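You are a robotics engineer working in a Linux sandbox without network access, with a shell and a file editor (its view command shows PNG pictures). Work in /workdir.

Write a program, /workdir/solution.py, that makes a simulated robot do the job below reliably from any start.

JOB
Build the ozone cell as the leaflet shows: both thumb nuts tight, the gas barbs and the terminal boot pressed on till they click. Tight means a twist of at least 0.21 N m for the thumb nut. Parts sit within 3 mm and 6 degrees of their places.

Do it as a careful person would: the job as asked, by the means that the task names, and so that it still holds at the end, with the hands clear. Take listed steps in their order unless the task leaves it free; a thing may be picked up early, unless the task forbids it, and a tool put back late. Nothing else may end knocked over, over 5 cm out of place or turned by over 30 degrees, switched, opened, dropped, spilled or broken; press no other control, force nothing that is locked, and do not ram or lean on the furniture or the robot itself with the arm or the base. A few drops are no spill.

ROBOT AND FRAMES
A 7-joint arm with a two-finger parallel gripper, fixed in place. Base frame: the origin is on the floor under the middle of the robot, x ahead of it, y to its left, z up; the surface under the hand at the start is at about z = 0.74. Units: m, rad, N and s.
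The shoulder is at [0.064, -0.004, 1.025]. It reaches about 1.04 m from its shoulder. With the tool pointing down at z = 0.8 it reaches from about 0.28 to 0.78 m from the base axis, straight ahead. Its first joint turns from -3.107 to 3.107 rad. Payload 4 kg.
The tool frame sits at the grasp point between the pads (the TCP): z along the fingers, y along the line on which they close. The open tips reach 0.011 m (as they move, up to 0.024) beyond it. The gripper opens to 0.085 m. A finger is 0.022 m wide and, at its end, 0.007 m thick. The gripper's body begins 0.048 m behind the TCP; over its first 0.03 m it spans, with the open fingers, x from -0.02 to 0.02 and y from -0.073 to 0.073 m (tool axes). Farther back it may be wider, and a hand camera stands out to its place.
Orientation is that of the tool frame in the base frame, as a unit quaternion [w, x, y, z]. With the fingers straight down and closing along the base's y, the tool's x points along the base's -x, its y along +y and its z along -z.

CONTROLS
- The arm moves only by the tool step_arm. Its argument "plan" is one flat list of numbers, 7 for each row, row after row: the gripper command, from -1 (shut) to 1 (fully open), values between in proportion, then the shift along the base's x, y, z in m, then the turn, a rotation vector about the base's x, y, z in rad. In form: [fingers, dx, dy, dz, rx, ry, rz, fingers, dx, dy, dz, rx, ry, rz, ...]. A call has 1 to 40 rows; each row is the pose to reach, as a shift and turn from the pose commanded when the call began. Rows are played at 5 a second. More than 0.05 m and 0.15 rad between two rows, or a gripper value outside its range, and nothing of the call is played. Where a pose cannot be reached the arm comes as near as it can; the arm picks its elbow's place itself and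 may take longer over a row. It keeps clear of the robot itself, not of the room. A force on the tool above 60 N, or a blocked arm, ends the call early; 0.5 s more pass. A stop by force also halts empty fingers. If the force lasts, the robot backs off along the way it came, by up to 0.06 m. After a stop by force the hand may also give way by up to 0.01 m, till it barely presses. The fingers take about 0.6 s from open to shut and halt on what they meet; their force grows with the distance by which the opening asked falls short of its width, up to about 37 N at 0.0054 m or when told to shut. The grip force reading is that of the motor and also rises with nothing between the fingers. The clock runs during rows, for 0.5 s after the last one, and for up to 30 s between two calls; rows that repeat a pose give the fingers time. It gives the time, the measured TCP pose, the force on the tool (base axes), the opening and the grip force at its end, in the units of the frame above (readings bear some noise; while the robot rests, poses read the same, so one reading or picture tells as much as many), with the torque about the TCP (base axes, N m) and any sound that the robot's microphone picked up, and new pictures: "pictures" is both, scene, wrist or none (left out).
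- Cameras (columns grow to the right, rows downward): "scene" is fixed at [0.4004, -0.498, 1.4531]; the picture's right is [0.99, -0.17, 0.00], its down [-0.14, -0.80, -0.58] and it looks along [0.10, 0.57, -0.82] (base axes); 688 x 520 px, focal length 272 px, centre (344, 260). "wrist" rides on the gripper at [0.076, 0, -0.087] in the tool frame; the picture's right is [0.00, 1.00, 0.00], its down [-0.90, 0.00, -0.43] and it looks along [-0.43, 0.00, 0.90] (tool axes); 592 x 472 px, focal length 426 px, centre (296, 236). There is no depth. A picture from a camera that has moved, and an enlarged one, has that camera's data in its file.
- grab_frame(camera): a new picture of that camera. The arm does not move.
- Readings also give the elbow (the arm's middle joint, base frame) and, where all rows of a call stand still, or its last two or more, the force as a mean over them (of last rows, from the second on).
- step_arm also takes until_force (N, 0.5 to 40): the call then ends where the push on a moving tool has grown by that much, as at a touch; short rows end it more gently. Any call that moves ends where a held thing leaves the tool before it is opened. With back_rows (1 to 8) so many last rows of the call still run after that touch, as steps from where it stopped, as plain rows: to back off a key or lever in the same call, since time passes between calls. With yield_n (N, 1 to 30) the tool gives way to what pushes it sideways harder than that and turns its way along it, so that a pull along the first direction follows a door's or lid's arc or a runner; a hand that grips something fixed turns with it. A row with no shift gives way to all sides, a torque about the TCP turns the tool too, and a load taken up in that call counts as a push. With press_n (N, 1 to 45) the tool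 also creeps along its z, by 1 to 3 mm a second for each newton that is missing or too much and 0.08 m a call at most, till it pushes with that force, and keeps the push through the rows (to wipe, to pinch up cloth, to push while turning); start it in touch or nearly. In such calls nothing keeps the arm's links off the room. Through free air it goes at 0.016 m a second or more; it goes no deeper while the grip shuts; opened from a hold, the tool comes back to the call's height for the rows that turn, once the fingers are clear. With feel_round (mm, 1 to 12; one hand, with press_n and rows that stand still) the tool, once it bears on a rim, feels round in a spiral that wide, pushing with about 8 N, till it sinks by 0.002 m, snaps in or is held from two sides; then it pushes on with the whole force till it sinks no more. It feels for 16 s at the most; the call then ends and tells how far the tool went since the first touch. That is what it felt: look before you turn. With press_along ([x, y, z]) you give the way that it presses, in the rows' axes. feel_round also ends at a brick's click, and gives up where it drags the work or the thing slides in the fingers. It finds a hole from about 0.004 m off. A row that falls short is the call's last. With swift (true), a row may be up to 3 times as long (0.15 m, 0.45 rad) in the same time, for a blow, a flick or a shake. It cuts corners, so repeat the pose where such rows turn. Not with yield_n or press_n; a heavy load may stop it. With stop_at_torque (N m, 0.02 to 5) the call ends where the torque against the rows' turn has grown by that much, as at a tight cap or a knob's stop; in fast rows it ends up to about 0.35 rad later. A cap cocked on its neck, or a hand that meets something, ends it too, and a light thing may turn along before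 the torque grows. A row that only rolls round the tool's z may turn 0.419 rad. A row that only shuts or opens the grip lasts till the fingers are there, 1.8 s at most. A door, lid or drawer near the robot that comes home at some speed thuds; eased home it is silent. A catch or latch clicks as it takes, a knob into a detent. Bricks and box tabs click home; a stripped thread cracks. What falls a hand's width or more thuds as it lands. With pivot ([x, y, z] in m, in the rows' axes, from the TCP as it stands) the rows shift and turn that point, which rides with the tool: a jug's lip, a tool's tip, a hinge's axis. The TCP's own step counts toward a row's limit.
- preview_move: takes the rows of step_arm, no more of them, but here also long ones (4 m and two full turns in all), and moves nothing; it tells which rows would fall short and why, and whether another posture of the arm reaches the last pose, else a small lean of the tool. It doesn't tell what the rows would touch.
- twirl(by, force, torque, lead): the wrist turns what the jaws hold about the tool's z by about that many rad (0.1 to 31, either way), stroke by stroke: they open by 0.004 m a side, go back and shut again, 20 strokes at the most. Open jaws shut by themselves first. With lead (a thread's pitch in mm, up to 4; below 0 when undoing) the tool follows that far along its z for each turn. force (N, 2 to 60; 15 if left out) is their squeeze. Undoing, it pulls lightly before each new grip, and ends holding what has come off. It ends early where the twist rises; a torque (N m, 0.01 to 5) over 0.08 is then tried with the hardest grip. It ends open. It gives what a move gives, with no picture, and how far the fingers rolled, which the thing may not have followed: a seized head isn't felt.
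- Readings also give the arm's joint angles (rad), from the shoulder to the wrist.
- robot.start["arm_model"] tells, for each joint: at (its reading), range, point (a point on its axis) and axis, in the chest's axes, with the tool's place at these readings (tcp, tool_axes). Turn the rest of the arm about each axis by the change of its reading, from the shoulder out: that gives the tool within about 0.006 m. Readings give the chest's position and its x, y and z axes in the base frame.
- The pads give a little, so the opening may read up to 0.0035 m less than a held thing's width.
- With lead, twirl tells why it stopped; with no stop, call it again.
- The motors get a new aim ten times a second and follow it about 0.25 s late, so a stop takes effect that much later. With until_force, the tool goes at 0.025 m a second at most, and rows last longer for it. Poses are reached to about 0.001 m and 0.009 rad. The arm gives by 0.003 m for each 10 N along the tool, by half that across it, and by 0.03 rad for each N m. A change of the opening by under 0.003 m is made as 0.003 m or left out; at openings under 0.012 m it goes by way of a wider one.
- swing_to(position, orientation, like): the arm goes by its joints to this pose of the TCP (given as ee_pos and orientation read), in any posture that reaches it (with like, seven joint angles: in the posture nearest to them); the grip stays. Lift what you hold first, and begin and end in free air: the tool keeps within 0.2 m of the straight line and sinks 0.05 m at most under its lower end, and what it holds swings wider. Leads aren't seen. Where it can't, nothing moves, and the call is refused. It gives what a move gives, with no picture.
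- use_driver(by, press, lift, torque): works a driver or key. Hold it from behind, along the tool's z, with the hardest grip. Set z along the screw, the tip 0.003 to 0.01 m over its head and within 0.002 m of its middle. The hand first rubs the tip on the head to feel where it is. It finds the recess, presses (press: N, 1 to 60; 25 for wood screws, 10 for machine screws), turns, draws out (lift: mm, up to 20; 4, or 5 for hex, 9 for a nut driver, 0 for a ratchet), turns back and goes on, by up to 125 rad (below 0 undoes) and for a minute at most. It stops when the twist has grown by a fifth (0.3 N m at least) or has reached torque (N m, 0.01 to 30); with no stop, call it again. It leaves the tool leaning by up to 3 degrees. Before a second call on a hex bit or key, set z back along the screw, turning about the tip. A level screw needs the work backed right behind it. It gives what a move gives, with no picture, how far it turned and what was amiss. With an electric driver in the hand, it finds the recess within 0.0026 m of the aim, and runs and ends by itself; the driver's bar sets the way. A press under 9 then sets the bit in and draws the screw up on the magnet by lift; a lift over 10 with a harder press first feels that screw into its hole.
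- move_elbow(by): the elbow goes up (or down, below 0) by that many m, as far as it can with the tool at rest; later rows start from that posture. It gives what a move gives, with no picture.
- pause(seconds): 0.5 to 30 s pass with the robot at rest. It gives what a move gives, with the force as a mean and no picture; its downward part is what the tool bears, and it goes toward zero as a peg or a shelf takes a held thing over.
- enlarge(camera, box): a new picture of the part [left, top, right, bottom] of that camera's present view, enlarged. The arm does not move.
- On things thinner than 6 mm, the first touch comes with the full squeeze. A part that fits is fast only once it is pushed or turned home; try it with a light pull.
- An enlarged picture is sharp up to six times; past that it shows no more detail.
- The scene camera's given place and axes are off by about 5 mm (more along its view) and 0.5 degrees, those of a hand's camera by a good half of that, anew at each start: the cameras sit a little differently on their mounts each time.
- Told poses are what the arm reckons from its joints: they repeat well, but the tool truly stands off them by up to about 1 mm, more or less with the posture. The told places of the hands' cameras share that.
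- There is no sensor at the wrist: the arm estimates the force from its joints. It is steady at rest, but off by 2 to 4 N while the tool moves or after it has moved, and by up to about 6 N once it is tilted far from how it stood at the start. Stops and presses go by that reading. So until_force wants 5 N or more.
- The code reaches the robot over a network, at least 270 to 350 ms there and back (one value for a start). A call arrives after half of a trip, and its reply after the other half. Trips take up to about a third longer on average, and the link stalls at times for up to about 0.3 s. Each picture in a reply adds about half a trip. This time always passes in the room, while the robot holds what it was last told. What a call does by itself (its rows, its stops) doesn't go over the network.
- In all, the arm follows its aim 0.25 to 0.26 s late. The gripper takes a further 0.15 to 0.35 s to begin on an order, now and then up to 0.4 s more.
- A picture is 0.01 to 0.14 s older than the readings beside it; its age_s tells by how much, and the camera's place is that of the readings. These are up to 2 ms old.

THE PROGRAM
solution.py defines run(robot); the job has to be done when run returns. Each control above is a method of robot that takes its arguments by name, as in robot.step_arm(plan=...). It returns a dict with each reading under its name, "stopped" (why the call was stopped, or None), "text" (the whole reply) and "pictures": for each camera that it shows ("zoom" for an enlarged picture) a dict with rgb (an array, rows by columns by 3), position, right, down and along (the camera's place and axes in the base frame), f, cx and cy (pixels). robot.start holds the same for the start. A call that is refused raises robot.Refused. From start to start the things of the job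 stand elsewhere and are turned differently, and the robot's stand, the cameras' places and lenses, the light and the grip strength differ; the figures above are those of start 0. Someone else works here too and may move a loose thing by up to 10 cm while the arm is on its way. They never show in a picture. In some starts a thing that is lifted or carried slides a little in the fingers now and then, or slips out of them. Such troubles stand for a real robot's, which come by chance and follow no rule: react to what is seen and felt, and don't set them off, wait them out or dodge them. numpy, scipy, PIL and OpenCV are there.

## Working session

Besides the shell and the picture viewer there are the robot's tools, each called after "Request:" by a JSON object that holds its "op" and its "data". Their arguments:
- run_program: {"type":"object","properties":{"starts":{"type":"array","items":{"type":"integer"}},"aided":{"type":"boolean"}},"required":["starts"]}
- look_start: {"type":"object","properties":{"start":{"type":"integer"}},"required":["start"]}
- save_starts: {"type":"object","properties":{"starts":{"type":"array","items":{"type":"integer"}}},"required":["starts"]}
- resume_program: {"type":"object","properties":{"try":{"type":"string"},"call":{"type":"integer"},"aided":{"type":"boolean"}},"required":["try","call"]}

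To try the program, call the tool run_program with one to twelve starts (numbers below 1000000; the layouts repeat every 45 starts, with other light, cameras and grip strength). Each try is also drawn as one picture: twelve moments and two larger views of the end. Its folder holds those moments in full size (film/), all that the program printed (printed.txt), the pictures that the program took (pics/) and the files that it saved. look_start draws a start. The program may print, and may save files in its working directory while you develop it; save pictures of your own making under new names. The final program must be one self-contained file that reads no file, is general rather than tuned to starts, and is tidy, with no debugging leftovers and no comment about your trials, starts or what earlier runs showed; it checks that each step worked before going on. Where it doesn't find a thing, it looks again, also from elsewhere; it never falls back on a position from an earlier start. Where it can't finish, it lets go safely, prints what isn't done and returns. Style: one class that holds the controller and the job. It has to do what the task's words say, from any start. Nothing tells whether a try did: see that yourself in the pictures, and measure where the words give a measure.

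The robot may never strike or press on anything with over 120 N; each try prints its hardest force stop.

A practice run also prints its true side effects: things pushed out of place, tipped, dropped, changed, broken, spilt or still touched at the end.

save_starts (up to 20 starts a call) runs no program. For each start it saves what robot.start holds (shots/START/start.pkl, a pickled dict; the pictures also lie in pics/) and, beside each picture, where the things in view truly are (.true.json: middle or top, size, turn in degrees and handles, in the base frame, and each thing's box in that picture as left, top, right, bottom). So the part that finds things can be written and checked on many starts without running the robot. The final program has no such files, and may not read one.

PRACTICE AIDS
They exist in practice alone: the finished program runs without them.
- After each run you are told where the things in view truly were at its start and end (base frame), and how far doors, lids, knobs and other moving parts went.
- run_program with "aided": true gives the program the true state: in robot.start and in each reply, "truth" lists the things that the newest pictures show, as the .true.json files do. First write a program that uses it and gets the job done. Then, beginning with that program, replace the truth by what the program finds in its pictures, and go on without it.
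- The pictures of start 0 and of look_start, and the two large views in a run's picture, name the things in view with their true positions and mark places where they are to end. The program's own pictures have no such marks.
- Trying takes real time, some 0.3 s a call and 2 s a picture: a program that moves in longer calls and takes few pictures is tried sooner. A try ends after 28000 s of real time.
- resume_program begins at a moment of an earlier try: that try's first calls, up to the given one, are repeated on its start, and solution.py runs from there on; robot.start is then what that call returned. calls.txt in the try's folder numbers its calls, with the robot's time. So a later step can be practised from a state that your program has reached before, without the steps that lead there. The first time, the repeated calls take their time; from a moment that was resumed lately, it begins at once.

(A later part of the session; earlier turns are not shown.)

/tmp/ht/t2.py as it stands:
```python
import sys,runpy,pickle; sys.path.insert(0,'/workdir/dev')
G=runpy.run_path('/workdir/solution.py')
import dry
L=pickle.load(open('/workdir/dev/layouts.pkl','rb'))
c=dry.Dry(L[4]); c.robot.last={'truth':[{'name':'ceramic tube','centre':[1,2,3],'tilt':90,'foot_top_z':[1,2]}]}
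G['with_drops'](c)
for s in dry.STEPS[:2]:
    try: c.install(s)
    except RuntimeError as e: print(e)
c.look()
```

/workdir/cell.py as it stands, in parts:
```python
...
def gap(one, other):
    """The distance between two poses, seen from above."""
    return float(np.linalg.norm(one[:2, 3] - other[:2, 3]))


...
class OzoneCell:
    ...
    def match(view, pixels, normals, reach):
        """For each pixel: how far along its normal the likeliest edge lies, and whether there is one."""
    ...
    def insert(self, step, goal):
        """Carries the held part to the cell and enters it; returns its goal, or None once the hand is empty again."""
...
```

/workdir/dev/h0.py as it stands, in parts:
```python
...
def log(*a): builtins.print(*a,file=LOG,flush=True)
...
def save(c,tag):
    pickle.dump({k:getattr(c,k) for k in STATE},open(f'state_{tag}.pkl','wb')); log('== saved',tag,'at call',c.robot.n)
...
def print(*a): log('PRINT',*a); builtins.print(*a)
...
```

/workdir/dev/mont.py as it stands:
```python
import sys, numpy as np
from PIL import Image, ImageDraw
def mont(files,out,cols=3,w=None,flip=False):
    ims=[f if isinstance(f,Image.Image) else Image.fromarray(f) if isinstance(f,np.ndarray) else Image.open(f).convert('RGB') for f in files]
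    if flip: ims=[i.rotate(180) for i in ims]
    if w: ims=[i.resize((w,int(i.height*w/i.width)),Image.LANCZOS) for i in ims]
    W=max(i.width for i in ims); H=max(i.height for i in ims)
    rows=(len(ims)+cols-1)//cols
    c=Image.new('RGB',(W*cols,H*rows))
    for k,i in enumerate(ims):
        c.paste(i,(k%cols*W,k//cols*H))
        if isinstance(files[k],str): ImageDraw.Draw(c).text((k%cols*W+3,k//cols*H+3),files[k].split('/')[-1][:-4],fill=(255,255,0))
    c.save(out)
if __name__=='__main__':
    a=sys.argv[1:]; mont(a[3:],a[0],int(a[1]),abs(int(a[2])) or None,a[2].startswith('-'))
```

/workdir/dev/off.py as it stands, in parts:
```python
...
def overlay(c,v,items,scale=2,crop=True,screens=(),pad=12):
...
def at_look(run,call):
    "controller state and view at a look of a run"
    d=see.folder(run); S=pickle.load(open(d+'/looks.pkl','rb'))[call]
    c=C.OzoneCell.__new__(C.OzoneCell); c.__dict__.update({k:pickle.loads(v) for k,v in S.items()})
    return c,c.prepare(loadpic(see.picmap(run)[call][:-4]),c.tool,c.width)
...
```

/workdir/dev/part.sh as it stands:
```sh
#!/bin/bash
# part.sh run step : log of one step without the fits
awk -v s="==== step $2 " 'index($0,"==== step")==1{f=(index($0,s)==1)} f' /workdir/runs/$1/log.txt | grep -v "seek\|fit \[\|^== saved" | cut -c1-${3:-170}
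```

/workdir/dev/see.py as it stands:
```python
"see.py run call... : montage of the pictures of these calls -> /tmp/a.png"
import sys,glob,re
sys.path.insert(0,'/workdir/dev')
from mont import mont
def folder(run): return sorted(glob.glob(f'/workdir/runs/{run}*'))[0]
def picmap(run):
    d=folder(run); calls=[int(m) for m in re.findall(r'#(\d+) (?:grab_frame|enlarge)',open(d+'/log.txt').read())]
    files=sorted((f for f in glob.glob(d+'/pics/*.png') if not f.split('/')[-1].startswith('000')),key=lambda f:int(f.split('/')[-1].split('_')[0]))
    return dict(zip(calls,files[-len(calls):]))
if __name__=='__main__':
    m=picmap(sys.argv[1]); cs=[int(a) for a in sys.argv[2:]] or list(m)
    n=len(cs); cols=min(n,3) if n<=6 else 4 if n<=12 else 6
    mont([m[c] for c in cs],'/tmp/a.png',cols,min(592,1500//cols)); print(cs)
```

Request:
{"op": "run_program", "data": {"starts": [11,13,14,16,17,18,19,46], "aided": true}}

```text
start 11: the program ran to its end; ended at 1665 s after 693 calls; force stops 0; side effects: none; picture: runs/027_start11/film.png
truly, at the start (base frame, m): cell base middle [0.516, 0.116, 0.819], turned -10.0 degrees; tube seal middle [0.669, 0.228, 0.744], turned 61.0 degrees; tube seal middle [0.718, 0.428, 0.744], turned -96.0 degrees; ceramic tube middle [0.696, -0.162, 0.782], turned -30.0 degrees; cooling disc middle [0.359, 0.409, 0.745], turned -156.0 degrees; cell spacer middle [0.455, 0.291, 0.744], turned -13.0 degrees; cooling disc middle [0.464, 0.42, 0.745], turned -179.0 degrees; cell spacer middle [0.375, 0.172, 0.744], turned 164.0 degrees; cooling disc middle [0.551, 0.379, 0.745], turned 5.0 degrees; cell spacer middle [0.555, 0.46, 0.744], turned 148.0 degrees; cooling disc middle [0.397, 0.603, 0.745], turned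 -40.0 degrees; cell spacer middle [0.521, 0.289, 0.744], turned -55.0 degrees; cooling disc middle [0.644, 0.499, 0.745], turned 140.0 degrees; cell head middle [0.656, -0.004, 0.75], turned -91.0 degrees; cell fan middle [0.334, -0.311, 0.77], turned -99.0 degrees; thumb nut middle [0.427, -0.207, 0.747], turned -11.0 degrees
truly, at the end (base frame, m): cell base middle [0.516, 0.116, 0.819], turned -10.0 degrees; cooling disc middle [0.513, 0.101, 0.792], turned 123.0 degrees; cooling disc middle [0.513, 0.101, 0.774], turned 167.0 degrees; cooling disc middle [0.514, 0.101, 0.809], turned -12.0 degrees; cooling disc middle [0.514, 0.101, 0.845], turned -96.0 degrees; cooling disc middle [0.513, 0.101, 0.827], turned 92.0 degrees; cell head middle [0.514, 0.102, 0.872], turned 170.0 degrees; cell fan middle [0.524, 0.161, 0.791], turned 81.0 degrees; thumb nut middle [0.581, 0.09, 0.884], turned -35.0 degrees; gas barb middle [0.482, 0.107, 0.891], turned -128.0 degrees; thumb nut middle [0.447, 0.113, 0.884], turned -71.0 degrees; gas barb middle [0.547, 0.096, 0.891], turned -50.0 degrees; terminal boot middle [0.514, 0.101, 0.892], turned -150.0 degrees
solution.py:1404: RuntimeWarning: invalid value encountered in arccos
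  if hasattr(x,'effort'): return f'plan({x.effort:.2f}'+(f' rest={x.rest} lean={np.degrees(np.arccos(-x.tool[2,2])):.0f})' if hasattr(x,'tool') else ')')
The cell is built: both nuts are tight, and the boot, the barbs and the fan are home.

start 13: the program ran to its end; ended at 1532 s after 465 calls; force stops 0; side effects: none; picture: runs/027_start13/film.png
truly, at the start (base frame, m): cell base middle [0.539, -0.054, 0.819], turned 2.0 degrees; tube seal middle [0.447, 0.1, 0.744], turned -119.0 degrees; tube seal middle [0.652, 0.151, 0.744], turned -90.0 degrees; ceramic tube middle [0.506, -0.454, 0.782], turned 71.0 degrees; cooling disc middle [0.521, 0.087, 0.745], turned 168.0 degrees; cell spacer middle [0.359, 0.087, 0.744], turned -130.0 degrees; cooling disc middle [0.524, 0.335, 0.745], turned 97.0 degrees; cell spacer middle [0.655, 0.059, 0.744], turned -153.0 degrees; cooling disc middle [0.429, 0.304, 0.745], turned 74.0 degrees; cell spacer middle [0.358, 0.222, 0.744], turned 47.0 degrees; cooling disc middle [0.502, 0.205, 0.745], turned -19.0 degrees; cell spacer middle [0.639, 0.339, 0.744], turned -146.0 degrees; cooling disc middle [0.496, 0.456, 0.745], turned 61.0 degrees; cell head middle [0.469, -0.307, 0.75], turned 98.0 degrees; cell fan middle [0.36, -0.425, 0.77], turned -53.0 degrees; thumb nut middle [0.391, -0.078, 0.747], turned -64.0 degrees
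truly, at the end (base frame, m): cell base middle [0.539, -0.055, 0.819], turned 2.0 degrees; cooling disc middle [0.539, -0.071, 0.792], turned 172.0 degrees; cooling disc middle [0.539, -0.071, 0.827], turned 44.0 degrees; cooling disc middle [0.538, -0.07, 0.809], turned 75.0 degrees; cooling disc middle [0.539, -0.07, 0.774], turned -22.0 degrees; cooling disc middle [0.539, -0.071, 0.845], turned 63.0 degrees; cell head middle [0.539, -0.07, 0.872], turned -178.0 degrees; cell fan middle [0.36, -0.425, 0.77], turned -53.0 degrees; thumb nut middle [0.607, -0.067, 0.884], turned 160.0 degrees; gas barb middle [0.323, -0.333, 0.748], turned 133.0 degrees; thumb nut middle [0.471, -0.072, 0.884], turned 148.0 degrees; gas barb middle [0.681, -0.151, 0.748], turned -43.0 degrees; terminal boot middle [0.375, -0.134, 0.75], turned -175.0 degrees
The cell is not finished, as the nut does not get tight. Not done: nut, boot, barb, barb, fan.

start 14: the program ran to its end; ended at 807 s after 429 calls; force stops 0; side effects: none; picture: runs/027_start14/film.png
truly, at the start (base frame, m): cell base middle [0.539, 0.109, 0.819], turned -92.0 degrees; tube seal middle [0.516, -0.04, 0.744], turned 36.0 degrees; tube seal middle [0.648, 0.179, 0.744], turned -76.0 degrees; ceramic tube middle [0.655, -0.034, 0.782], turned -169.0 degrees; cooling disc middle [0.633, 0.259, 0.745], turned -175.0 degrees; cell spacer middle [0.491, 0.395, 0.744], turned -103.0 degrees; cooling disc middle [0.5, 0.313, 0.745], turned -100.0 degrees; cell spacer middle [0.365, 0.001, 0.744], turned -137.0 degrees; cooling disc middle [0.391, 0.419, 0.745], turned 31.0 degrees; cell spacer middle [0.367, 0.55, 0.744], turned 148.0 degrees; cooling disc middle [0.455, 0.525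, 0.745], turned -111.0 degrees; cell spacer middle [0.654, 0.346, 0.744], turned -24.0 degrees; cooling disc middle [0.699, 0.432, 0.745], turned -157.0 degrees; cell head middle [0.43, -0.135, 0.75], turned -92.0 degrees; cell fan middle [0.366, -0.249, 0.77], turned -123.0 degrees; thumb nut middle [0.643, 0.036, 0.747], turned 75.0 degrees
truly, at the end (base frame, m): cell base middle [0.539, 0.109, 0.819], turned -92.0 degrees; tube seal middle [0.496, 0.014, 0.757], turned -1.0 degrees; cooling disc middle [0.523, 0.109, 0.774], turned -177.0 degrees; cooling disc middle [0.523, 0.109, 0.845], turned 43.0 degrees; cooling disc middle [0.524, 0.109, 0.792], turned 29.0 degrees; cooling disc middle [0.523, 0.109, 0.827], turned -110.0 degrees; cooling disc middle [0.523, 0.11, 0.809], turned -129.0 degrees; cell head middle [0.43, -0.135, 0.75], turned -92.0 degrees; cell fan middle [0.366, -0.249, 0.77], turned -123.0 degrees; thumb nut middle [0.643, 0.036, 0.747], turned 75.0 degrees; gas barb middle [0.563, -0.311, 0.748], turned -98.0 degrees; thumb nut middle [0.351, -0.132, 0.747], turned -34.0 degrees; gas barb middle [0.337, -0.33, 0.748], turned -45.0 degrees; terminal boot middle [0.286, -0.113, 0.75], turned -149.0 degrees
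The cell is not finished, as no seal is to be seen. Not done: seal, head, nut, nut, boot, barb, barb, fan.

start 16: the program ran to its end; ended at 345 s after 186 calls; force stops 0; side effects: none; picture: runs/027_start16/film.png
truly, at the start (base frame, m): cell base middle [0.614, 0.092, 0.819], turned -91.0 degrees; tube seal middle [0.73, 0.105, 0.744], turned -98.0 degrees; tube seal middle [0.651, -0.093, 0.744], turned 4.0 degrees; ceramic tube middle [0.43, -0.031, 0.782], turned -160.0 degrees; cooling disc middle [0.463, 0.447, 0.745], turned 3.0 degrees; cell spacer middle [0.548, 0.251, 0.744], turned 22.0 degrees; cooling disc middle [0.365, 0.135, 0.745], turned 157.0 degrees; cell spacer middle [0.462, 0.241, 0.744], turned -101.0 degrees; cooling disc middle [0.592, 0.349, 0.745], turned 48.0 degrees; cell spacer middle [0.685, 0.269, 0.744], turned 76.0 degrees; cooling disc middle [0.452, 0.106, 0.745], turned -82.0 degrees; cell spacer middle [0.527, -0.037, 0.744], turned -89.0 degrees; cooling disc middle [0.713, 0.467, 0.745], turned 50.0 degrees; cell head middle [0.523, -0.137, 0.75], turned 175.0 degrees; cell fan middle [0.364, -0.264, 0.77], turned -68.0 degrees; thumb nut middle [0.39, -0.08, 0.747], turned -77.0 degrees
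truly, at the end (base frame, m): cell base middle [0.614, 0.092, 0.819], turned -91.0 degrees; tube seal middle [0.599, 0.092, 0.765], turned -99.0 degrees; tube seal middle [0.599, 0.023, 0.86], turned 13.0 degrees; ceramic tube middle [0.475, -0.022, 0.752], turned 63.0 degrees; cooling disc middle [0.463, 0.447, 0.745], turned 3.0 degrees; cell spacer middle [0.548, 0.251, 0.744], turned 22.0 degrees; cooling disc middle [0.365, 0.135, 0.745], turned 157.0 degrees; cell spacer middle [0.462, 0.241, 0.744], turned -101.0 degrees; cooling disc middle [0.592, 0.349, 0.745], turned 48.0 degrees; cell spacer middle [0.685, 0.269, 0.744], turned 76.0 degrees; cooling disc middle [0.452, 0.106, 0.745], turned -82.0 degrees; cell spacer middle [0.514, -0.071, 0.744], turned -38.0 degrees; cooling disc middle [0.713, 0.467, 0.745], turned 50.0 degrees; cell head middle [0.523, -0.137, 0.75], turned 175.0 degrees; cell fan middle [0.364, -0.264, 0.77], turned -68.0 degrees; thumb nut middle [0.39, -0.08, 0.747], turned -77.0 degrees
solution.py:1404: RuntimeWarning: invalid value encountered in arccos
  if hasattr(x,'effort'): return f'plan({x.effort:.2f}'+(f' rest={x.rest} lean={np.degrees(np.arccos(-x.tool[2,2])):.0f})' if hasattr(x,'tool') else ')')
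The cell is not finished, as the tube could not be taken. Not done: tube, disc, spacer, disc, spacer, disc, spacer, disc, spacer, disc, seal, head, nut, nut, boot, barb, barb, fan.

start 17: the program ran to its end; ended at 401 s after 153 calls; force stops 0; side effects: cell tube is still touched; picture: runs/027_start17/film.png
truly, at the start (base frame, m): cell base middle [0.634, 0.011, 0.819], turned -118.0 degrees; tube seal middle [0.441, -0.06, 0.744], turned -84.0 degrees; tube seal middle [0.497, 0.397, 0.744], turned -137.0 degrees; ceramic tube middle [0.419, -0.231, 0.782], turned -91.0 degrees; cooling disc middle [0.447, 0.531, 0.745], turned -125.0 degrees; cell spacer middle [0.489, 0.231, 0.744], turned 25.0 degrees; cooling disc middle [0.676, 0.203, 0.745], turned -53.0 degrees; cell spacer middle [0.639, 0.482, 0.744], turned 71.0 degrees; cooling disc middle [0.693, 0.379, 0.745], turned -100.0 degrees; cell spacer middle [0.566, 0.159, 0.744], turned 10.0 degrees; cooling disc middle [0.413, 0.315, 0.745], turned -86.0 degrees; cell spacer middle [0.4, 0.232, 0.744], turned 26.0 degrees; cooling disc middle [0.6, 0.378, 0.745], turned -4.0 degrees; cell head middle [0.417, 0.086, 0.75], turned 64.0 degrees; cell fan middle [0.366, -0.22, 0.77], turned -124.0 degrees; thumb nut middle [0.479, -0.154, 0.747], turned 167.0 degrees
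truly, at the end (base frame, m): cell base middle [0.634, 0.011, 0.819], turned -118.0 degrees; tube seal middle [0.622, 0.018, 0.765], turned 139.0 degrees; tube seal middle [0.497, 0.397, 0.744], turned -137.0 degrees; ceramic tube middle [0.506, 0.015, 1.162], turned 70.0 degrees; cooling disc middle [0.447, 0.531, 0.745], turned -125.0 degrees; cell spacer middle [0.489, 0.231, 0.744], turned 25.0 degrees; cooling disc middle [0.676, 0.203, 0.745], turned -53.0 degrees; cell spacer middle [0.639, 0.482, 0.744], turned 71.0 degrees; cooling disc middle [0.693, 0.379, 0.745], turned -100.0 degrees; cell spacer middle [0.566, 0.159, 0.744], turned 10.0 degrees; cooling disc middle [0.413, 0.315, 0.745], turned -86.0 degrees; cell spacer middle [0.4, 0.232, 0.744], turned 26.0 degrees; cooling disc middle [0.6, 0.378, 0.745], turned -4.0 degrees; cell head middle [0.417, 0.086, 0.75], turned 64.0 degrees; cell fan middle [0.366, -0.22, 0.77], turned -124.0 degrees; thumb nut middle [0.479, -0.154, 0.747], turned 168.0 degrees
The cell is not finished, as there is no room to put the tube down. Not done: tube, disc, spacer, disc, spacer, disc, spacer, disc, spacer, disc, seal, head, nut, nut, boot, barb, barb, fan.
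The hand could not withdraw, as there is no room to put the tube down.

start 18: the program ran to its end; ended at 1716 s after 689 calls; force stops 0; side effects: cell boot on the floor; picture: runs/027_start18/film.png
truly, at the start (base frame, m): cell base middle [0.643, -0.097, 0.819], turned 113.0 degrees; tube seal middle [0.424, -0.093, 0.744], turned 112.0 degrees; tube seal middle [0.562, 0.377, 0.744], turned -60.0 degrees; ceramic tube middle [0.615, -0.468, 0.782], turned 135.0 degrees; cooling disc middle [0.408, 0.013, 0.745], turned -55.0 degrees; cell spacer middle [0.646, 0.355, 0.744], turned -8.0 degrees; cooling disc middle [0.511, 0.076, 0.745], turned -78.0 degrees; cell spacer middle [0.671, 0.169, 0.744], turned 109.0 degrees; cooling disc middle [0.345, 0.276, 0.745], turned -10.0 degrees; cell spacer middle [0.505, -0.07, 0.744], turned 149.0 degrees; cooling disc middle [0.456, 0.307, 0.745], turned 8.0 degrees; cell spacer middle [0.715, 0.281, 0.744], turned -42.0 degrees; cooling disc middle [0.4, 0.154, 0.745], turned -95.0 degrees; cell head middle [0.365, -0.437, 0.75], turned -104.0 degrees; cell fan middle [0.491, -0.365, 0.77], turned -102.0 degrees; thumb nut middle [0.737, -0.299, 0.747], turned 129.0 degrees
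truly, at the end (base frame, m): cell base middle [0.643, -0.098, 0.819], turned 113.0 degrees; cooling disc middle [0.657, -0.092, 0.774], turned -59.0 degrees; cooling disc middle [0.657, -0.092, 0.792], turned -86.0 degrees; cooling disc middle [0.657, -0.092, 0.845], turned -130.0 degrees; cooling disc middle [0.657, -0.092, 0.809], turned -16.0 degrees; cooling disc middle [0.658, -0.093, 0.827], turned 48.0 degrees; cell head middle [0.657, -0.092, 0.872], turned 113.0 degrees; cell fan middle [0.491, -0.365, 0.77], turned -102.0 degrees; thumb nut middle [0.63, -0.029, 0.884], turned 110.0 degrees; gas barb middle [0.353, -0.196, 0.748], turned 2.0 degrees; thumb nut middle [0.684, -0.154, 0.884], turned -150.0 degrees; gas barb middle [0.402, -0.265, 0.748], turned -83.0 degrees
The cell is not finished, as no boot is to be seen. Not done: boot, barb, barb, fan.

start 19: the program ran to its end; ended at 1428 s after 429 calls; force stops 0; side effects: none; picture: runs/027_start19/film.png
truly, at the start (base frame, m): cell base middle [0.579, -0.031, 0.819], turned -41.0 degrees; tube seal middle [0.507, 0.272, 0.744], turned 4.0 degrees; tube seal middle [0.355, -0.14, 0.744], turned 101.0 degrees; ceramic tube middle [0.403, -0.324, 0.782], turned -157.0 degrees; cooling disc middle [0.4, 0.175, 0.745], turned -170.0 degrees; cell spacer middle [0.336, 0.397, 0.744], turned -99.0 degrees; cooling disc middle [0.387, -0.011, 0.745], turned 132.0 degrees; cell spacer middle [0.42, 0.09, 0.744], turned 38.0 degrees; cooling disc middle [0.371, 0.288, 0.745], turned 166.0 degrees; cell spacer middle [0.322, 0.166, 0.744], turned -31.0 degrees; cooling disc middle [0.621, 0.156, 0.745], turned 116.0 degrees; cell spacer middle [0.481, 0.385, 0.744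], turned 64.0 degrees; cooling disc middle [0.651, 0.295, 0.745], turned 167.0 degrees; cell head middle [0.504, -0.338, 0.75], turned -93.0 degrees; cell fan middle [0.491, -0.548, 0.77], turned -121.0 degrees; thumb nut middle [0.513, -0.205, 0.747], turned -46.0 degrees
truly, at the end (base frame, m): cell base middle [0.579, -0.031, 0.819], turned -41.0 degrees; tube seal middle [0.507, 0.272, 0.744], turned 4.0 degrees; tube seal middle [0.57, -0.043, 0.765], turned -31.0 degrees; ceramic tube middle [0.351, -0.302, 0.752], turned -135.0 degrees; cooling disc middle [0.4, 0.175, 0.745], turned -170.0 degrees; cell spacer middle [0.336, 0.397, 0.744], turned -99.0 degrees; cooling disc middle [0.387, -0.011, 0.745], turned 132.0 degrees; cell spacer middle [0.42, 0.09, 0.744], turned 38.0 degrees; cooling disc middle [0.371, 0.288, 0.745], turned 166.0 degrees; cell spacer middle [0.322, 0.166, 0.744], turned -31.0 degrees; cooling disc middle [0.621, 0.156, 0.745], turned 116.0 degrees; cell spacer middle [0.481, 0.385, 0.744], turned 64.0 degrees; cooling disc middle [0.651, 0.295, 0.745], turned 167.0 degrees; cell head middle [0.505, -0.339, 0.75], turned -93.0 degrees; cell fan middle [0.491, -0.548, 0.77], turned -121.0 degrees; thumb nut middle [0.514, -0.201, 0.747], turned -52.0 degrees
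solution.py:1404: RuntimeWarning: invalid value encountered in arccos
  if hasattr(x,'effort'): return f'plan({x.effort:.2f}'+(f' rest={x.rest} lean={np.degrees(np.arccos(-x.tool[2,2])):.0f})' if hasattr(x,'tool') else ')')
The cell is not finished, as the tube does not go into its place. Not done: tube, disc, spacer, disc, spacer, disc, spacer, disc, spacer, disc, seal, head, nut, nut, boot, barb, barb, fan.

start 46: the program ran to its end; ended at 1181 s after 548 calls; force stops 1, the hardest at 60 N; side effects: none; picture: runs/027_start46/film.png
truly, at the start (base frame, m): cell base middle [0.528, -0.104, 0.819], turned 174.0 degrees; tube seal middle [0.303, -0.129, 0.744], turned -39.0 degrees; tube seal middle [0.356, -0.051, 0.744], turned 24.0 degrees; ceramic tube middle [0.518, -0.242, 0.782], turned -163.0 degrees; cooling disc middle [0.318, 0.403, 0.745], turned 101.0 degrees; cell spacer middle [0.454, 0.418, 0.744], turned -102.0 degrees; cooling disc middle [0.351, 0.236, 0.745], turned -17.0 degrees; cell spacer middle [0.394, 0.113, 0.744], turned -101.0 degrees; cooling disc middle [0.721, 0.207, 0.745], turned 96.0 degrees; cell spacer middle [0.345, 0.038, 0.744], turned 20.0 degrees; cooling disc middle [0.521, 0.068, 0.745], turned -34.0 degrees; cell spacer middle [0.602, 0.156, 0.744], turned -4.0 degrees; cooling disc middle [0.669, 0.392, 0.745], turned -105.0 degrees; cell head middle [0.525, -0.537, 0.75], turned -112.0 degrees; cell fan middle [0.406, -0.467, 0.77], turned -56.0 degrees; thumb nut middle [0.393, -0.145, 0.747], turned 38.0 degrees
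truly, at the end (base frame, m): cell base middle [0.528, -0.104, 0.819], turned 174.0 degrees; cooling disc middle [0.529, -0.09, 0.809], turned 101.0 degrees; cooling disc middle [0.529, -0.09, 0.774], turned -41.0 degrees; cooling disc middle [0.529, -0.09, 0.792], turned 102.0 degrees; cooling disc middle [0.53, -0.089, 0.845], turned -131.0 degrees; cooling disc middle [0.53, -0.089, 0.827], turned -112.0 degrees; cell head middle [0.53, -0.09, 0.872], turned -6.0 degrees; cell fan middle [0.406, -0.467, 0.77], turned -56.0 degrees; thumb nut middle [0.598, -0.097, 0.884], turned 22.0 degrees; gas barb middle [0.624, -0.417, 0.748], turned -4.0 degrees; thumb nut middle [0.315, 0.042, 0.747], turned -32.0 degrees; gas barb middle [0.333, -0.365, 0.748], turned -28.0 degrees; terminal boot middle [0.398, -0.218, 0.75], turned -81.0 degrees
The cell is not finished, as the nut could not be taken. Not done: nut, boot, barb, barb, fan.
```

```bash
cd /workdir
cat > dev/drops.py <<'E'
"drops.py run : what became of each injected drop"
import sys,glob,re,numpy as np
for d in sorted(glob.glob(f'/workdir/runs/{sys.argv[1]}*')):
    print('#####',d.split('/')[-1]); cur=None
    for l in open(d+'/log.txt'):
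        if l.startswith('==== step'):
            if cur: print(cur)
            cur=None; k=l.split()[2]
        elif l.startswith('DROP'):
            m=re.match(r'DROP (\w+) f (\S+) at T\[(.*?)\] cell T\[(.*?)\]',l); at=np.array(m[3].split(),float); cur=f'{k} {m[1]} f{m[2]} h{at[2]-740:.0f}:'
        elif cur is None: continue
        elif l.startswith('TRUTH'):
            m=re.match(r'TRUTH .*? \[(.*?)\] tilt (\d+)',l); p=np.array(m[1].split(','),float)*1000; dd=np.linalg.norm(p[:2]-at[:2])
            if (dd<130 or int(m[2])) and p[2]<880 and cur.count('[')<2: cur+=f' [d{dd:.0f} z{p[2]-740:.0f} t{m[2]}]'
        elif l.startswith('scan'): cur+='s' if '-> ()' in l else 'S!'
        elif l.startswith('take'): cur+=' take'+('-' if 'False' in l else '')
        elif l.startswith('park'): cur+=' park'
        elif l.startswith('confirm') and '-> None' in l: cur+=' U'
        elif l.startswith('plan') and 'inf' in l and not cur.endswith('inf'): cur+=' inf'
        elif l.startswith('enter') and '-> None' in l: cur+=' NOENTER'
        elif l.startswith('PRINT'): cur+=' '+l[6:60].strip()
    if cur: print(cur)
E
python3 dev/drops.py 027 | cut -c1-210
```

```text
##### 027_start11
0 seal f0.54 h142: [d58 z4 t180] take [d78 z131 t179]
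1 tube f0.5 h139: [d43 z42 t0]sS! take
3 spacer f0.61 h147: [d48 z4 t180] [d101 z4 t0] take
4 disc f0.62 h148: [d64 z5 t0] take
5 spacer f0.96 h215: [d94 z4 t0] take [d30 z61 t0]
7 spacer f0.46 h196: [d112 z4 t0] take [d70 z79 t180]
9 spacer f0.97 h196: [d39 z25 t0]S! take [d33 z96 t0]
12 head f0.43 h173: [d51 z10 t0] take [d93 z132 t0]
15 boot f0.67 h162: take
17 barb f0.71 h166: take park take
18 fan f0.49 h90: [d126 z7 t0] take take park take [d259 z111 t90] The cell is built: both nuts are tight, and the boot,
##### 027_start13
1 tube f0.54 h143: [d46 z42 t0] take
3 spacer f0.32 h126: [d0 z4 t0] take take
8 disc f0.45 h136: [d56 z5 t0] take
13 nut f0.42 h132: [d131 z7 t180] take
14 nut f0.43 h134: [d94 z107 t180] take- [d39 z7 t180] take- take- U take The cell is not finished, as the nut does not get tigh
##### 027_start14
1 tube f0.5 h139: [d61 z42 t0] take [d89 z71 t0]
10 disc f0.47 h177: [d107 z34 t0] [d9 z16 t155]ssssS! take
11 seal f0.72 h196: [d50 z17 t90] [d51 z25 t0]sssssssssssssssssS! UsssssssssssssssssS! Usssssssssssssssssssssssssssss The cell is not finished, as no seal is to be seen. No
##### 027_start16
0 seal f0.98 h216: [d73 z120 t31]ssssss take [d26 z126 t0]
1 tube f0.83 h164: [d105 z12 t90] take- inf take- inf take- inf take- inf take- inf take- inf take- inf take- inf take- take- take- take- inf take- inf take- take- take- The cell is not finished, as the tube co
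##### 027_start17
0 seal f0.7 h155: [d46 z4 t0] take [d78 z129 t0]
1 tube f0.4 h131: [d97 z12 t90] take park [d173 z12 t90] take The cell is not finished, as there is no room to put t The hand could not withdraw, as there is no room to pu
##### 027_start18
0 seal f0.79 h162: [d61 z4 t0] take [d72 z128 t0]
1 tube f0.66 h152: [d87 z27 t113]S! take [d127 z71 t180]
3 spacer f0.65 h151: [d90 z4 t180] take [d71 z43 t180]
5 spacer f0.79 h182: [d109 z4 t180] take [d67 z61 t0]
6 disc f0.9 h170: [d68 z34 t0] [d68 z52 t0]S! take- U take
8 disc f0.49 h138: [d94 z5 t180] take [d191 z87 t180]
11 seal f0.77 h160: [d22 z4 t0] take
12 head f0.67 h152: [d49 z16 t16]sssssssssss take- take
14 nut f0.43 h174:S! take- take
##### 027_start19
1 tube f0.31 h124: [d16 z12 t90] inf [d15 z12 t90] inf take- take park take park take park take park take park take park take park take park The cell is not finished, as the tube does not go into
##### 027_start46
0 seal f0.25 h120: [d16 z4 t180] [d68 z4 t0] take
1 tube f0.59 h147: [d39 z42 t0]s take [d64 z71 t0]
2 disc f0.88 h168: [d44 z17 t26]sS! take [d40 z34 t0]
4 disc f0.6 h147: [d40 z5 t0]ssssss take
14 nut f0.57 h147:s take- take- take- take- take- take- take- take- take- take- take- take- take- take- take- take- The cell is not finished, as the nut could not be take
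```

```bash
cd /workdir; F='^(plan|take|park|confirm|DROP|TRUTH|insert|PRINT|see_held|enter|      (fit|seek) ..tube)|until_force'; for s in 16 17 19; do echo "#### $s"; dev/part.sh 027_start$s 1 | awk '/^DROP/{f=1} f' | grep -E "$F" | grep -v "^      seek" | cut -c1-165 | head -$((s==19?34:16)); done
```

```text
#### 16
DROP tube f 0.83 at T[545.2  60.3 904.4] cell T[599.2  93.  740.1]
TRUTH ceramic tube [0.476, -0.019, 0.752] tilt 90 [0.736, 0.768]
plan (tube/l[477. -18.]s1.85 tube) -> plan(0.81 rest=None lean=0) 0.1s
confirm (tube/l[477. -18.]s1.85) -> tube/l[477. -19.]s1.45 0.2s
plan (tube/l[477. -19.]s1.45 tube) -> plan(0.69 rest=None lean=0) 0.1s
   #107 step_arm 1r {'until_force': 8} t 225.4 [504.5 -34.5 771.3] F [0. 1. 1.] w 0.032 0.0 stopped in row 1: FORCE;  
take (tube/l[477. -19.]s1.45 T[504.4 -33.4 765.3] 0.024) -> False 0.0s
plan (tube/l[801.  37.]s1.65 tube) -> plan(inf) 0.1s
plan (tube/l[477. -19.]s1.45 tube) -> plan(0.69 rest=None lean=0) 0.1s
confirm (tube/l[477. -19.]s1.45) -> tube/l[476. -19.]s1.53 0.4s
plan (tube/l[476. -19.]s1.53 tube) -> plan(0.69 rest=None lean=0) 0.1s
   #112 step_arm 1r {'until_force': 8} t 232.9 [503.1 -34.5 771.2] F [2. 1. 0.] w 0.032 0.0 stopped in row 1: FORCE;  
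take (tube/l[476. -19.]s1.53 T[503.2 -33.8 765. ] 0.024) -> False 0.0s
plan (tube/l[801.  37.]s1.65 tube) -> plan(inf) 0.1s
plan (tube/l[476. -19.]s1.53 tube) -> plan(0.69 rest=None lean=0) 0.1s
confirm (tube/l[476. -19.]s1.53) -> tube/l[476. -22.]s1.48 0.2s
#### 17
DROP tube f 0.4 at T[ 484.5 -131.6  871.4] cell T[622.   18.4 740. ]
TRUTH ceramic tube [0.422, -0.206, 0.752] tilt 90 [0.736, 0.769]
plan (tube/l[ 424. -206.]s1.81 tube) -> plan(7.23 rest=lying lean=0) 0.3s
confirm (tube/l[ 424. -206.]s1.81) -> tube/l[ 423. -206.]s1.79 0.6s
plan (tube/l[ 423. -206.]s1.79 tube) -> plan(6.92 rest=lying lean=0) 0.1s
   #90 step_arm 1r {'until_force': 8} t 212.3 [ 436.5 -191.3  764.9] F [ 1.  1. -2.] w 0.032 0.0   
take (tube/l[ 423. -206.]s1.79 T[ 437.9 -191.   764.7] 0.024) -> True 0.0s
plan (tube/l[ 506. -305.]s0.00 tube) -> plan(0.57 rest=None lean=0) 0.1s
   #95 step_arm 1r {'until_force': 6} t 225.2 [ 487.4 -293.5  765.6] F [-1.  2. -2.] w 0.0235 36.8   
park (lying tube) -> None 0.1s
plan (tube/l[ 506. -305.]s0.00 tube) -> plan(0.30 rest=None lean=0) 0.0s
TRUTH ceramic tube [0.505, -0.303, 0.752] tilt 90 [0.735, 0.769]
confirm (tube/l[ 506. -305.]s0.00) -> tube/l[ 506. -303.]s1.80 0.3s
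plan (tube/l[ 506. -303.]s1.80 tube) -> plan(0.30 rest=None lean=0) 0.0s
   #102 step_arm 1r {'until_force': 8} t 235.3 [ 531.1 -320.4  763.9] F [0. 1. 0.] w 0.0328 0.1   
take (tube/l[ 506. -303.]s1.80 T[ 531.6 -320.2  764.9] 0.024) -> True 0.0s
#### 19
DROP tube f 0.31 at T[ 451.9 -235.4  863.7] cell T[569.  -41.7 740.1]
TRUTH ceramic tube [0.468, -0.238, 0.752] tilt 90 [0.736, 0.768]
plan (tube/l[ 468. -237.]s1.93 tube) -> plan(11.76 rest=lying lean=0) 0.7s
confirm (tube/l[ 468. -237.]s1.93) -> tube/l[ 468. -239.]s1.70 0.6s
plan (tube/l[ 468. -239.]s1.70 tube) -> plan(inf) 0.1s
plan (tube/l[ 468. -239.]s1.70 tube) -> plan(inf) 0.1s
plan (tube/l[ 468. -239.]s1.91 tube) -> plan(8.08 rest=None lean=0) 0.6s
confirm (tube/l[ 468. -239.]s1.91) -> tube/l[ 469. -235.]s1.49 0.6s
plan (tube/l[ 469. -235.]s1.49 tube) -> plan(inf) 0.1s
plan (tube/l[ 469. -235.]s1.49 tube) -> plan(inf) 0.1s
plan (tube/l[ 468. -239.]s1.95 tube) -> plan(8.96 rest=None lean=0) 0.5s
TRUTH ceramic tube [0.466, -0.232, 0.752] tilt 90 [0.735, 0.769]
confirm (tube/l[ 468. -239.]s1.95) -> tube/l[ 468. -232.]s1.47 0.8s
plan (tube/l[ 468. -232.]s1.47 tube) -> plan(inf) 0.1s
plan (tube/l[ 468. -232.]s1.47 tube) -> plan(inf) 0.1s
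plan (tube/l[ 468. -232.]s1.47 tube) -> plan(inf) 0.1s
plan (tube/l[ 468. -232.]s1.47 tube) -> plan(inf) 0.1s
plan (tube/l[ 467. -232.]s1.89 tube) -> plan(18.63 rest=lying lean=10) 0.6s
confirm (tube/l[ 467. -232.]s1.89) -> tube/l[ 467. -235.]s1.73 0.5s
plan (tube/l[ 467. -235.]s1.73 tube) -> plan(inf) 0.1s
plan (tube/l[ 467. -235.]s1.73 tube) -> plan(inf) 0.1s
plan (tube/l[ 468. -240.]s1.96 tube) -> plan(6.85 rest=None lean=10) 0.6s
confirm (tube/l[ 468. -240.]s1.96) -> tube/l[ 467. -231.]s1.39 0.5s
plan (tube/l[ 467. -231.]s1.39 tube) -> plan(16.81 rest=lying lean=49) 0.7s
   #107 step_arm 1r {'until_force': 8} t 283.1 [ 475.2 -226.8  772.5] F [-0.  2.  0.] w 0.0323 0.2 stopped in row 1: FORCE;  
take (tube/l[ 467. -231.]s1.39 T[ 475.3 -226.2  765.1] 0.024) -> False 0.1s
plan (tube/l[ 467. -231.]s1.39 tube) -> plan(16.34 rest=lying lean=49) 0.8s
TRUTH ceramic tube [0.462, -0.23, 0.752] tilt 90 [0.737, 0.766]
confirm (tube/l[ 467. -231.]s1.39) -> tube/l[ 463. -229.]s1.72 0.5s
plan (tube/l[ 463. -229.]s1.72 tube) -> plan(10.49 rest=lying lean=20) 0.8s
   #116 step_arm 1r {'until_force': 8} t 303.0 [ 484.  -221.4  766.8] F [-0.  1. -0.] w 0.0323 0.0   
take (tube/l[ 463. -229.]s1.72 T[ 484.8 -220.7  767.2] 0.024) -> True 0.2s
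plan (tube/l[ 353. -301.]s0.00 tube) -> plan(0.46 rest=None lean=0) 0.1s
   #123 step_arm 1r {'until_force': 6} t 319.7 [ 328.3 -301.5  767.7] F [-2.  0.  1.] w 0.0231 44.6   
```

```bash
cd /workdir; dev/part.sh 027_start17 1 | tail -n 32 | cut -c1-175 | head -24; echo; dev/part.sh 027_start19 1 | awk '/#123/{f=1} f' | grep -E '^(take|park|insert|see_held|see_base|enter|      (fit) ..tube)|grab' | head -22 | cut -c1-150; python3 dev/see.py 027_start16 105 110; cp /tmp/a.png /tmp/b.png;  dev/part.sh 027_start16 1 | grep -B3 -A3 '#107' | cut -c1-150
```

```text
find_cell () -> None 5.0s
   #133 step_arm 2r  t 335.2 [ 529.3   16.1 1186.8] F [ 2.  2. -0.] w 0.0232 36.4   
   #134 swing_to   t 340.1 [ 719.5  223.2 1218.1] F [-1.  4. -2.] w 0.0232 37.2   
   #135 swing_to   t 345.1 [ 588.9   45.9 1157.2] F [-3.  1. -2.] w 0.0232 36.4   
   #136 step_arm 6r  t 347.1 [589.6  45.7 992.1] F [-2.  1. -1.] w 0.0232 36.5   
   #137 grab_frame
see_held (view) -> True 0.1s
see_base (view [1]) -> False 0.0s
   #138 step_arm 6r  t 349.8 [ 589.6   45.9 1157.7] F [-3.  1. -3.] w 0.0232 36.6   
   #139 swing_to   t 354.9 [ 720.6  222.  1220.6] F [ 0.  5. -2.] w 0.0232 36.7   
   #140 swing_to   t 359.9 [ 528.3   15.2 1187.9] F [-0.  2. -2.] w 0.0232 37.0   
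   #141 step_arm 2r  t 361.1 [ 528.6   15.4 1187.6] F [-0.  2. -3.] w 0.0232 36.8   
   #142 grab_frame
observe  -> (nut/u[ 708. -311.]s1.85 nut/u[ 480. -154.]s1.84 spacer/u[567. 159.]s1.70 disc/u[677. 203.]s1.68 disc/u[414. 315.]s1.68 spacer/u[490. 230.]s1.68 boot/l[ 640. 
find_cell () -> None 5.0s
   #143 step_arm 2r  t 367.8 [ 528.6   15.3 1187.6] F [-0.  2. -3.] w 0.0232 36.5   
   #144 swing_to   t 372.7 [ 720.2  222.7 1220.3] F [-1.  2. -4.] w 0.0232 37.0   
   #145 swing_to   t 377.7 [ 590.3   46.6 1157.6] F [-2.  1. -0.] w 0.0232 36.8   
   #146 step_arm 6r  t 379.8 [590.1  45.8 990.7] F [-2.  0. -3.] w 0.0232 36.5   
   #147 grab_frame
see_held (view) -> True 0.1s
see_base (view [1]) -> False 0.0s
   #148 step_arm 6r  t 382.5 [ 589.9   46.5 1157.1] F [-1.  3. -2.] w 0.0232 36.6   
   #149 swing_to   t 387.5 [ 721.1  222.2 1220.3] F [-0.  3. -4.] w 0.0232 36.3   

park (lying tube) -> None 0.2s
   #127 grab_frame
take (tube/l[ 351. -301.]s1.77 T[ 382.5 -301.   764.9] 0.024) -> True 0.0s
   #136 grab_frame
see_held (view) -> True 0.1s
see_base (view [1]) -> False 0.0s
   #139 grab_frame
   #142 grab_frame
see_held (view) -> True 0.1s
see_base (view [1]) -> False 0.0s
   #145 grab_frame
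   #148 grab_frame
see_held (view) -> True 0.1s
see_base (view [1]) -> False 0.0s
   #151 grab_frame
   #154 grab_frame
see_held (view) -> True 0.1s
see_base (view [1]) -> False 0.0s
   #157 grab_frame
   #160 grab_frame
see_held (view) -> True 0.1s
see_base (view [1]) -> False 0.0s
[105, 110]
confirm (tube/l[477. -18.]s1.85) -> tube/l[477. -19.]s1.45 0.2s
plan (tube/l[477. -19.]s1.45 tube) -> plan(0.69 rest=None lean=0) 0.1s
   #106 step_arm 4r  t 223.4 [503.7 -34.6 792.4] F [-0.  2.  0.] w 0.032 0.1   
   #107 step_arm 1r {'until_force': 8} t 225.4 [504.5 -34.5 771.3] F [0. 1. 1.] w 0.032 0.0 stopped in row 1: FORCE;  
   #108 step_arm 3r  t 227.1 [503.6 -34.  864.8] F [ 1.  0. -0.] w 0.032 0.0   
take (tube/l[477. -19.]s1.45 T[504.4 -33.4 765.3] 0.024) -> False 0.0s
plan (tube/l[801.  37.]s1.65 tube) -> plan(inf) 0.1s
```

```bash
cd /workdir; dev/part.sh 027_start19 1 | grep -B6 '#107' | grep grab; dev/part.sh 027_start46 14 | awk '/^DROP/{f=1} f' | grep -E '^(plan|take|confirm|DROP|TRUTH)|until_force|grab|w 0.02' | cut -c1-150 | head -14;  dev/part.sh 027_start13 14 | awk '/^DROP/{f=1} f' | grep -E '^(plan|take|confirm|DROP|TRUTH|rise)|until_force|twirl' | cut -c1-150 | head -34
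```

```text
DROP nut f 0.57 at T[ 384.2 -149.8  886.7] cell T[529.8 -90.5 740.4]
   #429 grab_frame
TRUTH thumb nut [0.598, -0.097, 0.884] tilt 0 [0.877, 0.891]
   #431 grab_frame
plan (nut/u[330.  43.]s1.59 nut) -> plan(0.63 rest=None lean=10) 0.4s
   #434 grab_frame
confirm (nut/u[330.  43.]s1.59) -> nut/u[329.  45.]s1.49 0.3s
plan (nut/u[329.  45.]s1.49 nut) -> plan(0.54 rest=None lean=10) 0.4s
   #436 step_arm 1r {'until_force': 8} t 999.8 [330.7  46.2 771.1] F [-1.  1.  2.] w 0.0372 0.0   
take (nut/u[329.  45.]s1.49 T[331.7  44.9 771.5] 0.029) -> False 0.0s
plan (nut/u[329.  45.]s1.49 nut) -> plan(0.54 rest=None lean=10) 0.4s
   #441 grab_frame
confirm (nut/u[329.  45.]s1.49) -> nut/u[328.  45.]s1.46 0.3s
plan (nut/u[328.  45.]s1.46 nut) -> plan(0.54 rest=None lean=10) 0.4s
DROP nut f 0.43 at T[ 483.  -140.3  873.9] cell T[539.  -68.1 739.9]
TRUTH thumb nut [0.414, -0.204, 0.847] tilt 180 [0.84, 0.854]
plan (nut/u[ 453. -163.]s1.79 nut) -> plan(0.22 rest=None lean=0) 0.1s
confirm (nut/u[ 453. -163.]s1.79) -> nut/u[ 454. -165.]s1.55 0.3s
plan (nut/u[ 454. -165.]s1.55 nut) -> plan(0.09 rest=None lean=0) 0.1s
   #391 step_arm 1r {'until_force': 8} t 876.3 [ 453.4 -165.7  769.9] F [ 1. -1.  2.] w 0.0372 0.1   
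take (nut/u[ 454. -165.]s1.55 T[ 453.5 -165.   770.2] 0.029) -> False 0.0s
plan (nut/u[ 454. -165.]s1.55 nut) -> plan(0.09 rest=None lean=0) 0.1s
TRUTH thumb nut [0.452, -0.164, 0.747] tilt 180 [0.74, 0.754]
confirm (nut/u[ 454. -165.]s1.55) -> nut/u[ 453. -165.]s1.55 0.2s
plan (nut/u[ 453. -165.]s1.55 nut) -> plan(0.09 rest=None lean=0) 0.1s
   #398 step_arm 1r {'until_force': 8} t 886.4 [ 453.2 -166.   770. ] F [ 0. -0.  2.] w 0.0368 0.2   
take (nut/u[ 453. -165.]s1.55 T[ 453.3 -165.4  770.1] 0.029) -> False 0.0s
plan (nut/u[ 453. -165.]s1.55 nut) -> plan(0.09 rest=None lean=0) 0.1s
confirm (nut/u[ 453. -165.]s1.55) -> nut/u[ 454. -165.]s1.60 0.3s
plan (nut/u[ 454. -165.]s1.60 nut) -> plan(0.09 rest=None lean=0) 0.1s
   #405 step_arm 1r {'until_force': 8} t 897.0 [ 453.4 -166.7  769.8] F [ 0. -1.  1.] w 0.0368 0.0   
take (nut/u[ 454. -165.]s1.60 T[ 454.2 -165.4  770. ] 0.029) -> False 0.0s
plan (nut/u[ 454. -165.]s1.60 nut) -> plan(0.09 rest=None lean=0) 0.1s
TRUTH thumb nut [0.432, -0.178, 0.748] tilt 177 [0.74, 0.756]
confirm (nut/u[ 454. -165.]s1.60) -> None 0.6s
plan (nut/u[ 433. -179.]s1.61 nut) -> plan(0.09 rest=None lean=0) 0.2s
confirm (nut/u[ 433. -179.]s1.61) -> nut/u[ 433. -179.]s1.59 0.3s
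plan (nut/u[ 433. -179.]s1.59 nut) -> plan(0.09 rest=None lean=0) 0.2s
   #415 step_arm 1r {'until_force': 8} t 910.2 [ 431.9 -180.1  769.7] F [ 0. -1.  2.] w 0.0368 0.1   
take (nut/u[ 433. -179.]s1.59 T[ 432.6 -179.2  770. ] 0.029) -> True 0.0s
TRUTH thumb nut [0.575, -0.059, 0.925] tilt 180 [0.918, 0.932]
   #423 step_arm 1r {'until_force': 5} t 922.0 [606.7 -66.5 927.4] F [ 0. -0.  2.] w 0.0288 37.9 stopped in row 1: FORCE;  
   #425 step_arm 1r {'until_force': 5} t 924.4 [606.9 -66.3 927.3] F [ 1. -1.  2.] w 0.0288 38.3 stopped in row 1: FORCE;  
   #427 step_arm 1r {'until_force': 5} t 926.9 [604.8 -65.5 927.2] F [-0. -1.  2.] w 0.0288 37.4 stopped in row 1: FORCE;  
   #429 step_arm 1r {'until_force': 5} t 929.3 [606.9 -67.5 926.7] F [-1. -0.  1.] w 0.0288 37.6 stopped in row 1: FORCE;  
   #431 step_arm 1r {'until_force': 5} t 931.8 [607.8 -66.3 922.2] F [ 1. -1.  1.] w 0.0288 37.9 stopped in row 1: FORCE;  
   #432 step_arm 1r {'until_force': 5} t 933.6 [608.3 -66.6 909.7] F [ 3. -1. -2.] w 0.0288 38.1 stopped in row 1: FORCE;  
TRUTH thumb nut [0.606, -0.066, 0.885] tilt 180 [0.877, 0.892]
```

```bash
cd /workdir; dev/part.sh 027_start13 13 | awk '/^DROP/{f=1} f' | grep -E '^(take|TRUTH|rise)|twirl' | cut -c1-190; dev/part.sh 027_start13 14 | grep -E 'twirl' | cut -c1-250 | head -2; dev/part.sh 027_start46 14 | grep -E "TRUTH|#43[5-9]" | cut -c1-150 | head; python3 - <<'E'
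import sys; sys.path.insert(0,'/workdir/dev')
from off import *
ims=[]
for run,call,kind in (('027_start16',105,'tube'),('027_start19',104,'tube'),('027_start46',434,'nut'),('027_start13',389,'nut')):
    pm=see.picmap(run); call=min(pm,key=lambda k:abs(k-call)); c,v=at_look(run,call)
    ims.append(overlay(c,v,[(t.kind,t.pose) for t in c.things if gap(t.stand,c.tool)<0.15],scale=2,crop=False)[130:660,250:950])
Image.fromarray(np.vstack([np.hstack(ims[:2]),np.hstack(ims[2:])])).save('/tmp/a.png')
E
```

```text
TRUTH thumb nut [0.414, -0.204, 0.747] tilt 180 [0.74, 0.754]
take (nut/u[ 563. -515.]s1.54 T[ 561.1 -514.1  771.8] 0.029) -> True 0.0s
rise (nut T[-68.   0. 137.] T[469.4 -70.8 908.8]) -> 0.011 0.3s
   #363 twirl  {'by': 31.0, 'lead': 1.25, 'torque': 0.3} t 718.8 [470.8 -72.1 907.6] F [ 0. -1.  0.] w 0.0444 0.1  {'fingers rolled': 16.406, 'strokes': 6} 
   #366 twirl  {'by': 31.0, 'lead': 1.25, 'torque': 0.3} t 794.5 [470.7 -72.2 908.6] F [-1.  0. -0.] w 0.0444 0.0  {'fingers rolled': 15.708, 'strokes': 6} 
   #369 twirl  {'by': 31.0, 'lead': 1.25, 'torque': 0.3} t 836.8 [470.9 -71.9 909.4] F [ 1. -0. -1.] w 0.044 0.0 the twist at the wrist rose to the torque asked for {'fin
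rise (nut T[-68.   0. 137.] T[469.4 -70.8 908.8]) -> -0.000286 0.2s
   #440 twirl  {'by': 31.0, 'lead': 1.25, 'torque': 0.3} t 1004.6 [606.6 -66.6 911.4] F [ 1. -1.  0.] w 0.0248 0.1  {'fingers rolled': 15.882, 'strokes': 6} 
   #443 twirl  {'by': 31.0, 'lead': 1.25, 'torque': 0.3} t 1077.8 [605.9 -65.9 911.2] F [ 1. -0. -0.] w 0.0248 0.1  {'fingers rolled': 15.708, 'strokes': 6} 
TRUTH thumb nut [0.598, -0.097, 0.884] tilt 0 [0.877, 0.891]
   #435 step_arm 4r  t 998.0 [331.3  46.5 793.9] F [-2.  1.  1.] w 0.0372 0.0   
   #436 step_arm 1r {'until_force': 8} t 999.8 [330.7  46.2 771.1] F [-1.  1.  2.] w 0.0372 0.0   
   #437 step_arm 1r  t 1001.5 [332.3  46.2 774.4] F [1. 0. 6.] w 0.016 43.6   
   #438 step_arm 1r  t 1003.4 [332.3  46.2 774.4] F [1. 0. 1.] w 0.0367 0.0   
   #439 step_arm 3r  t 1004.9 [331.1  46.6 871.6] F [-0.  1.  1.] w 0.0367 0.1   
```

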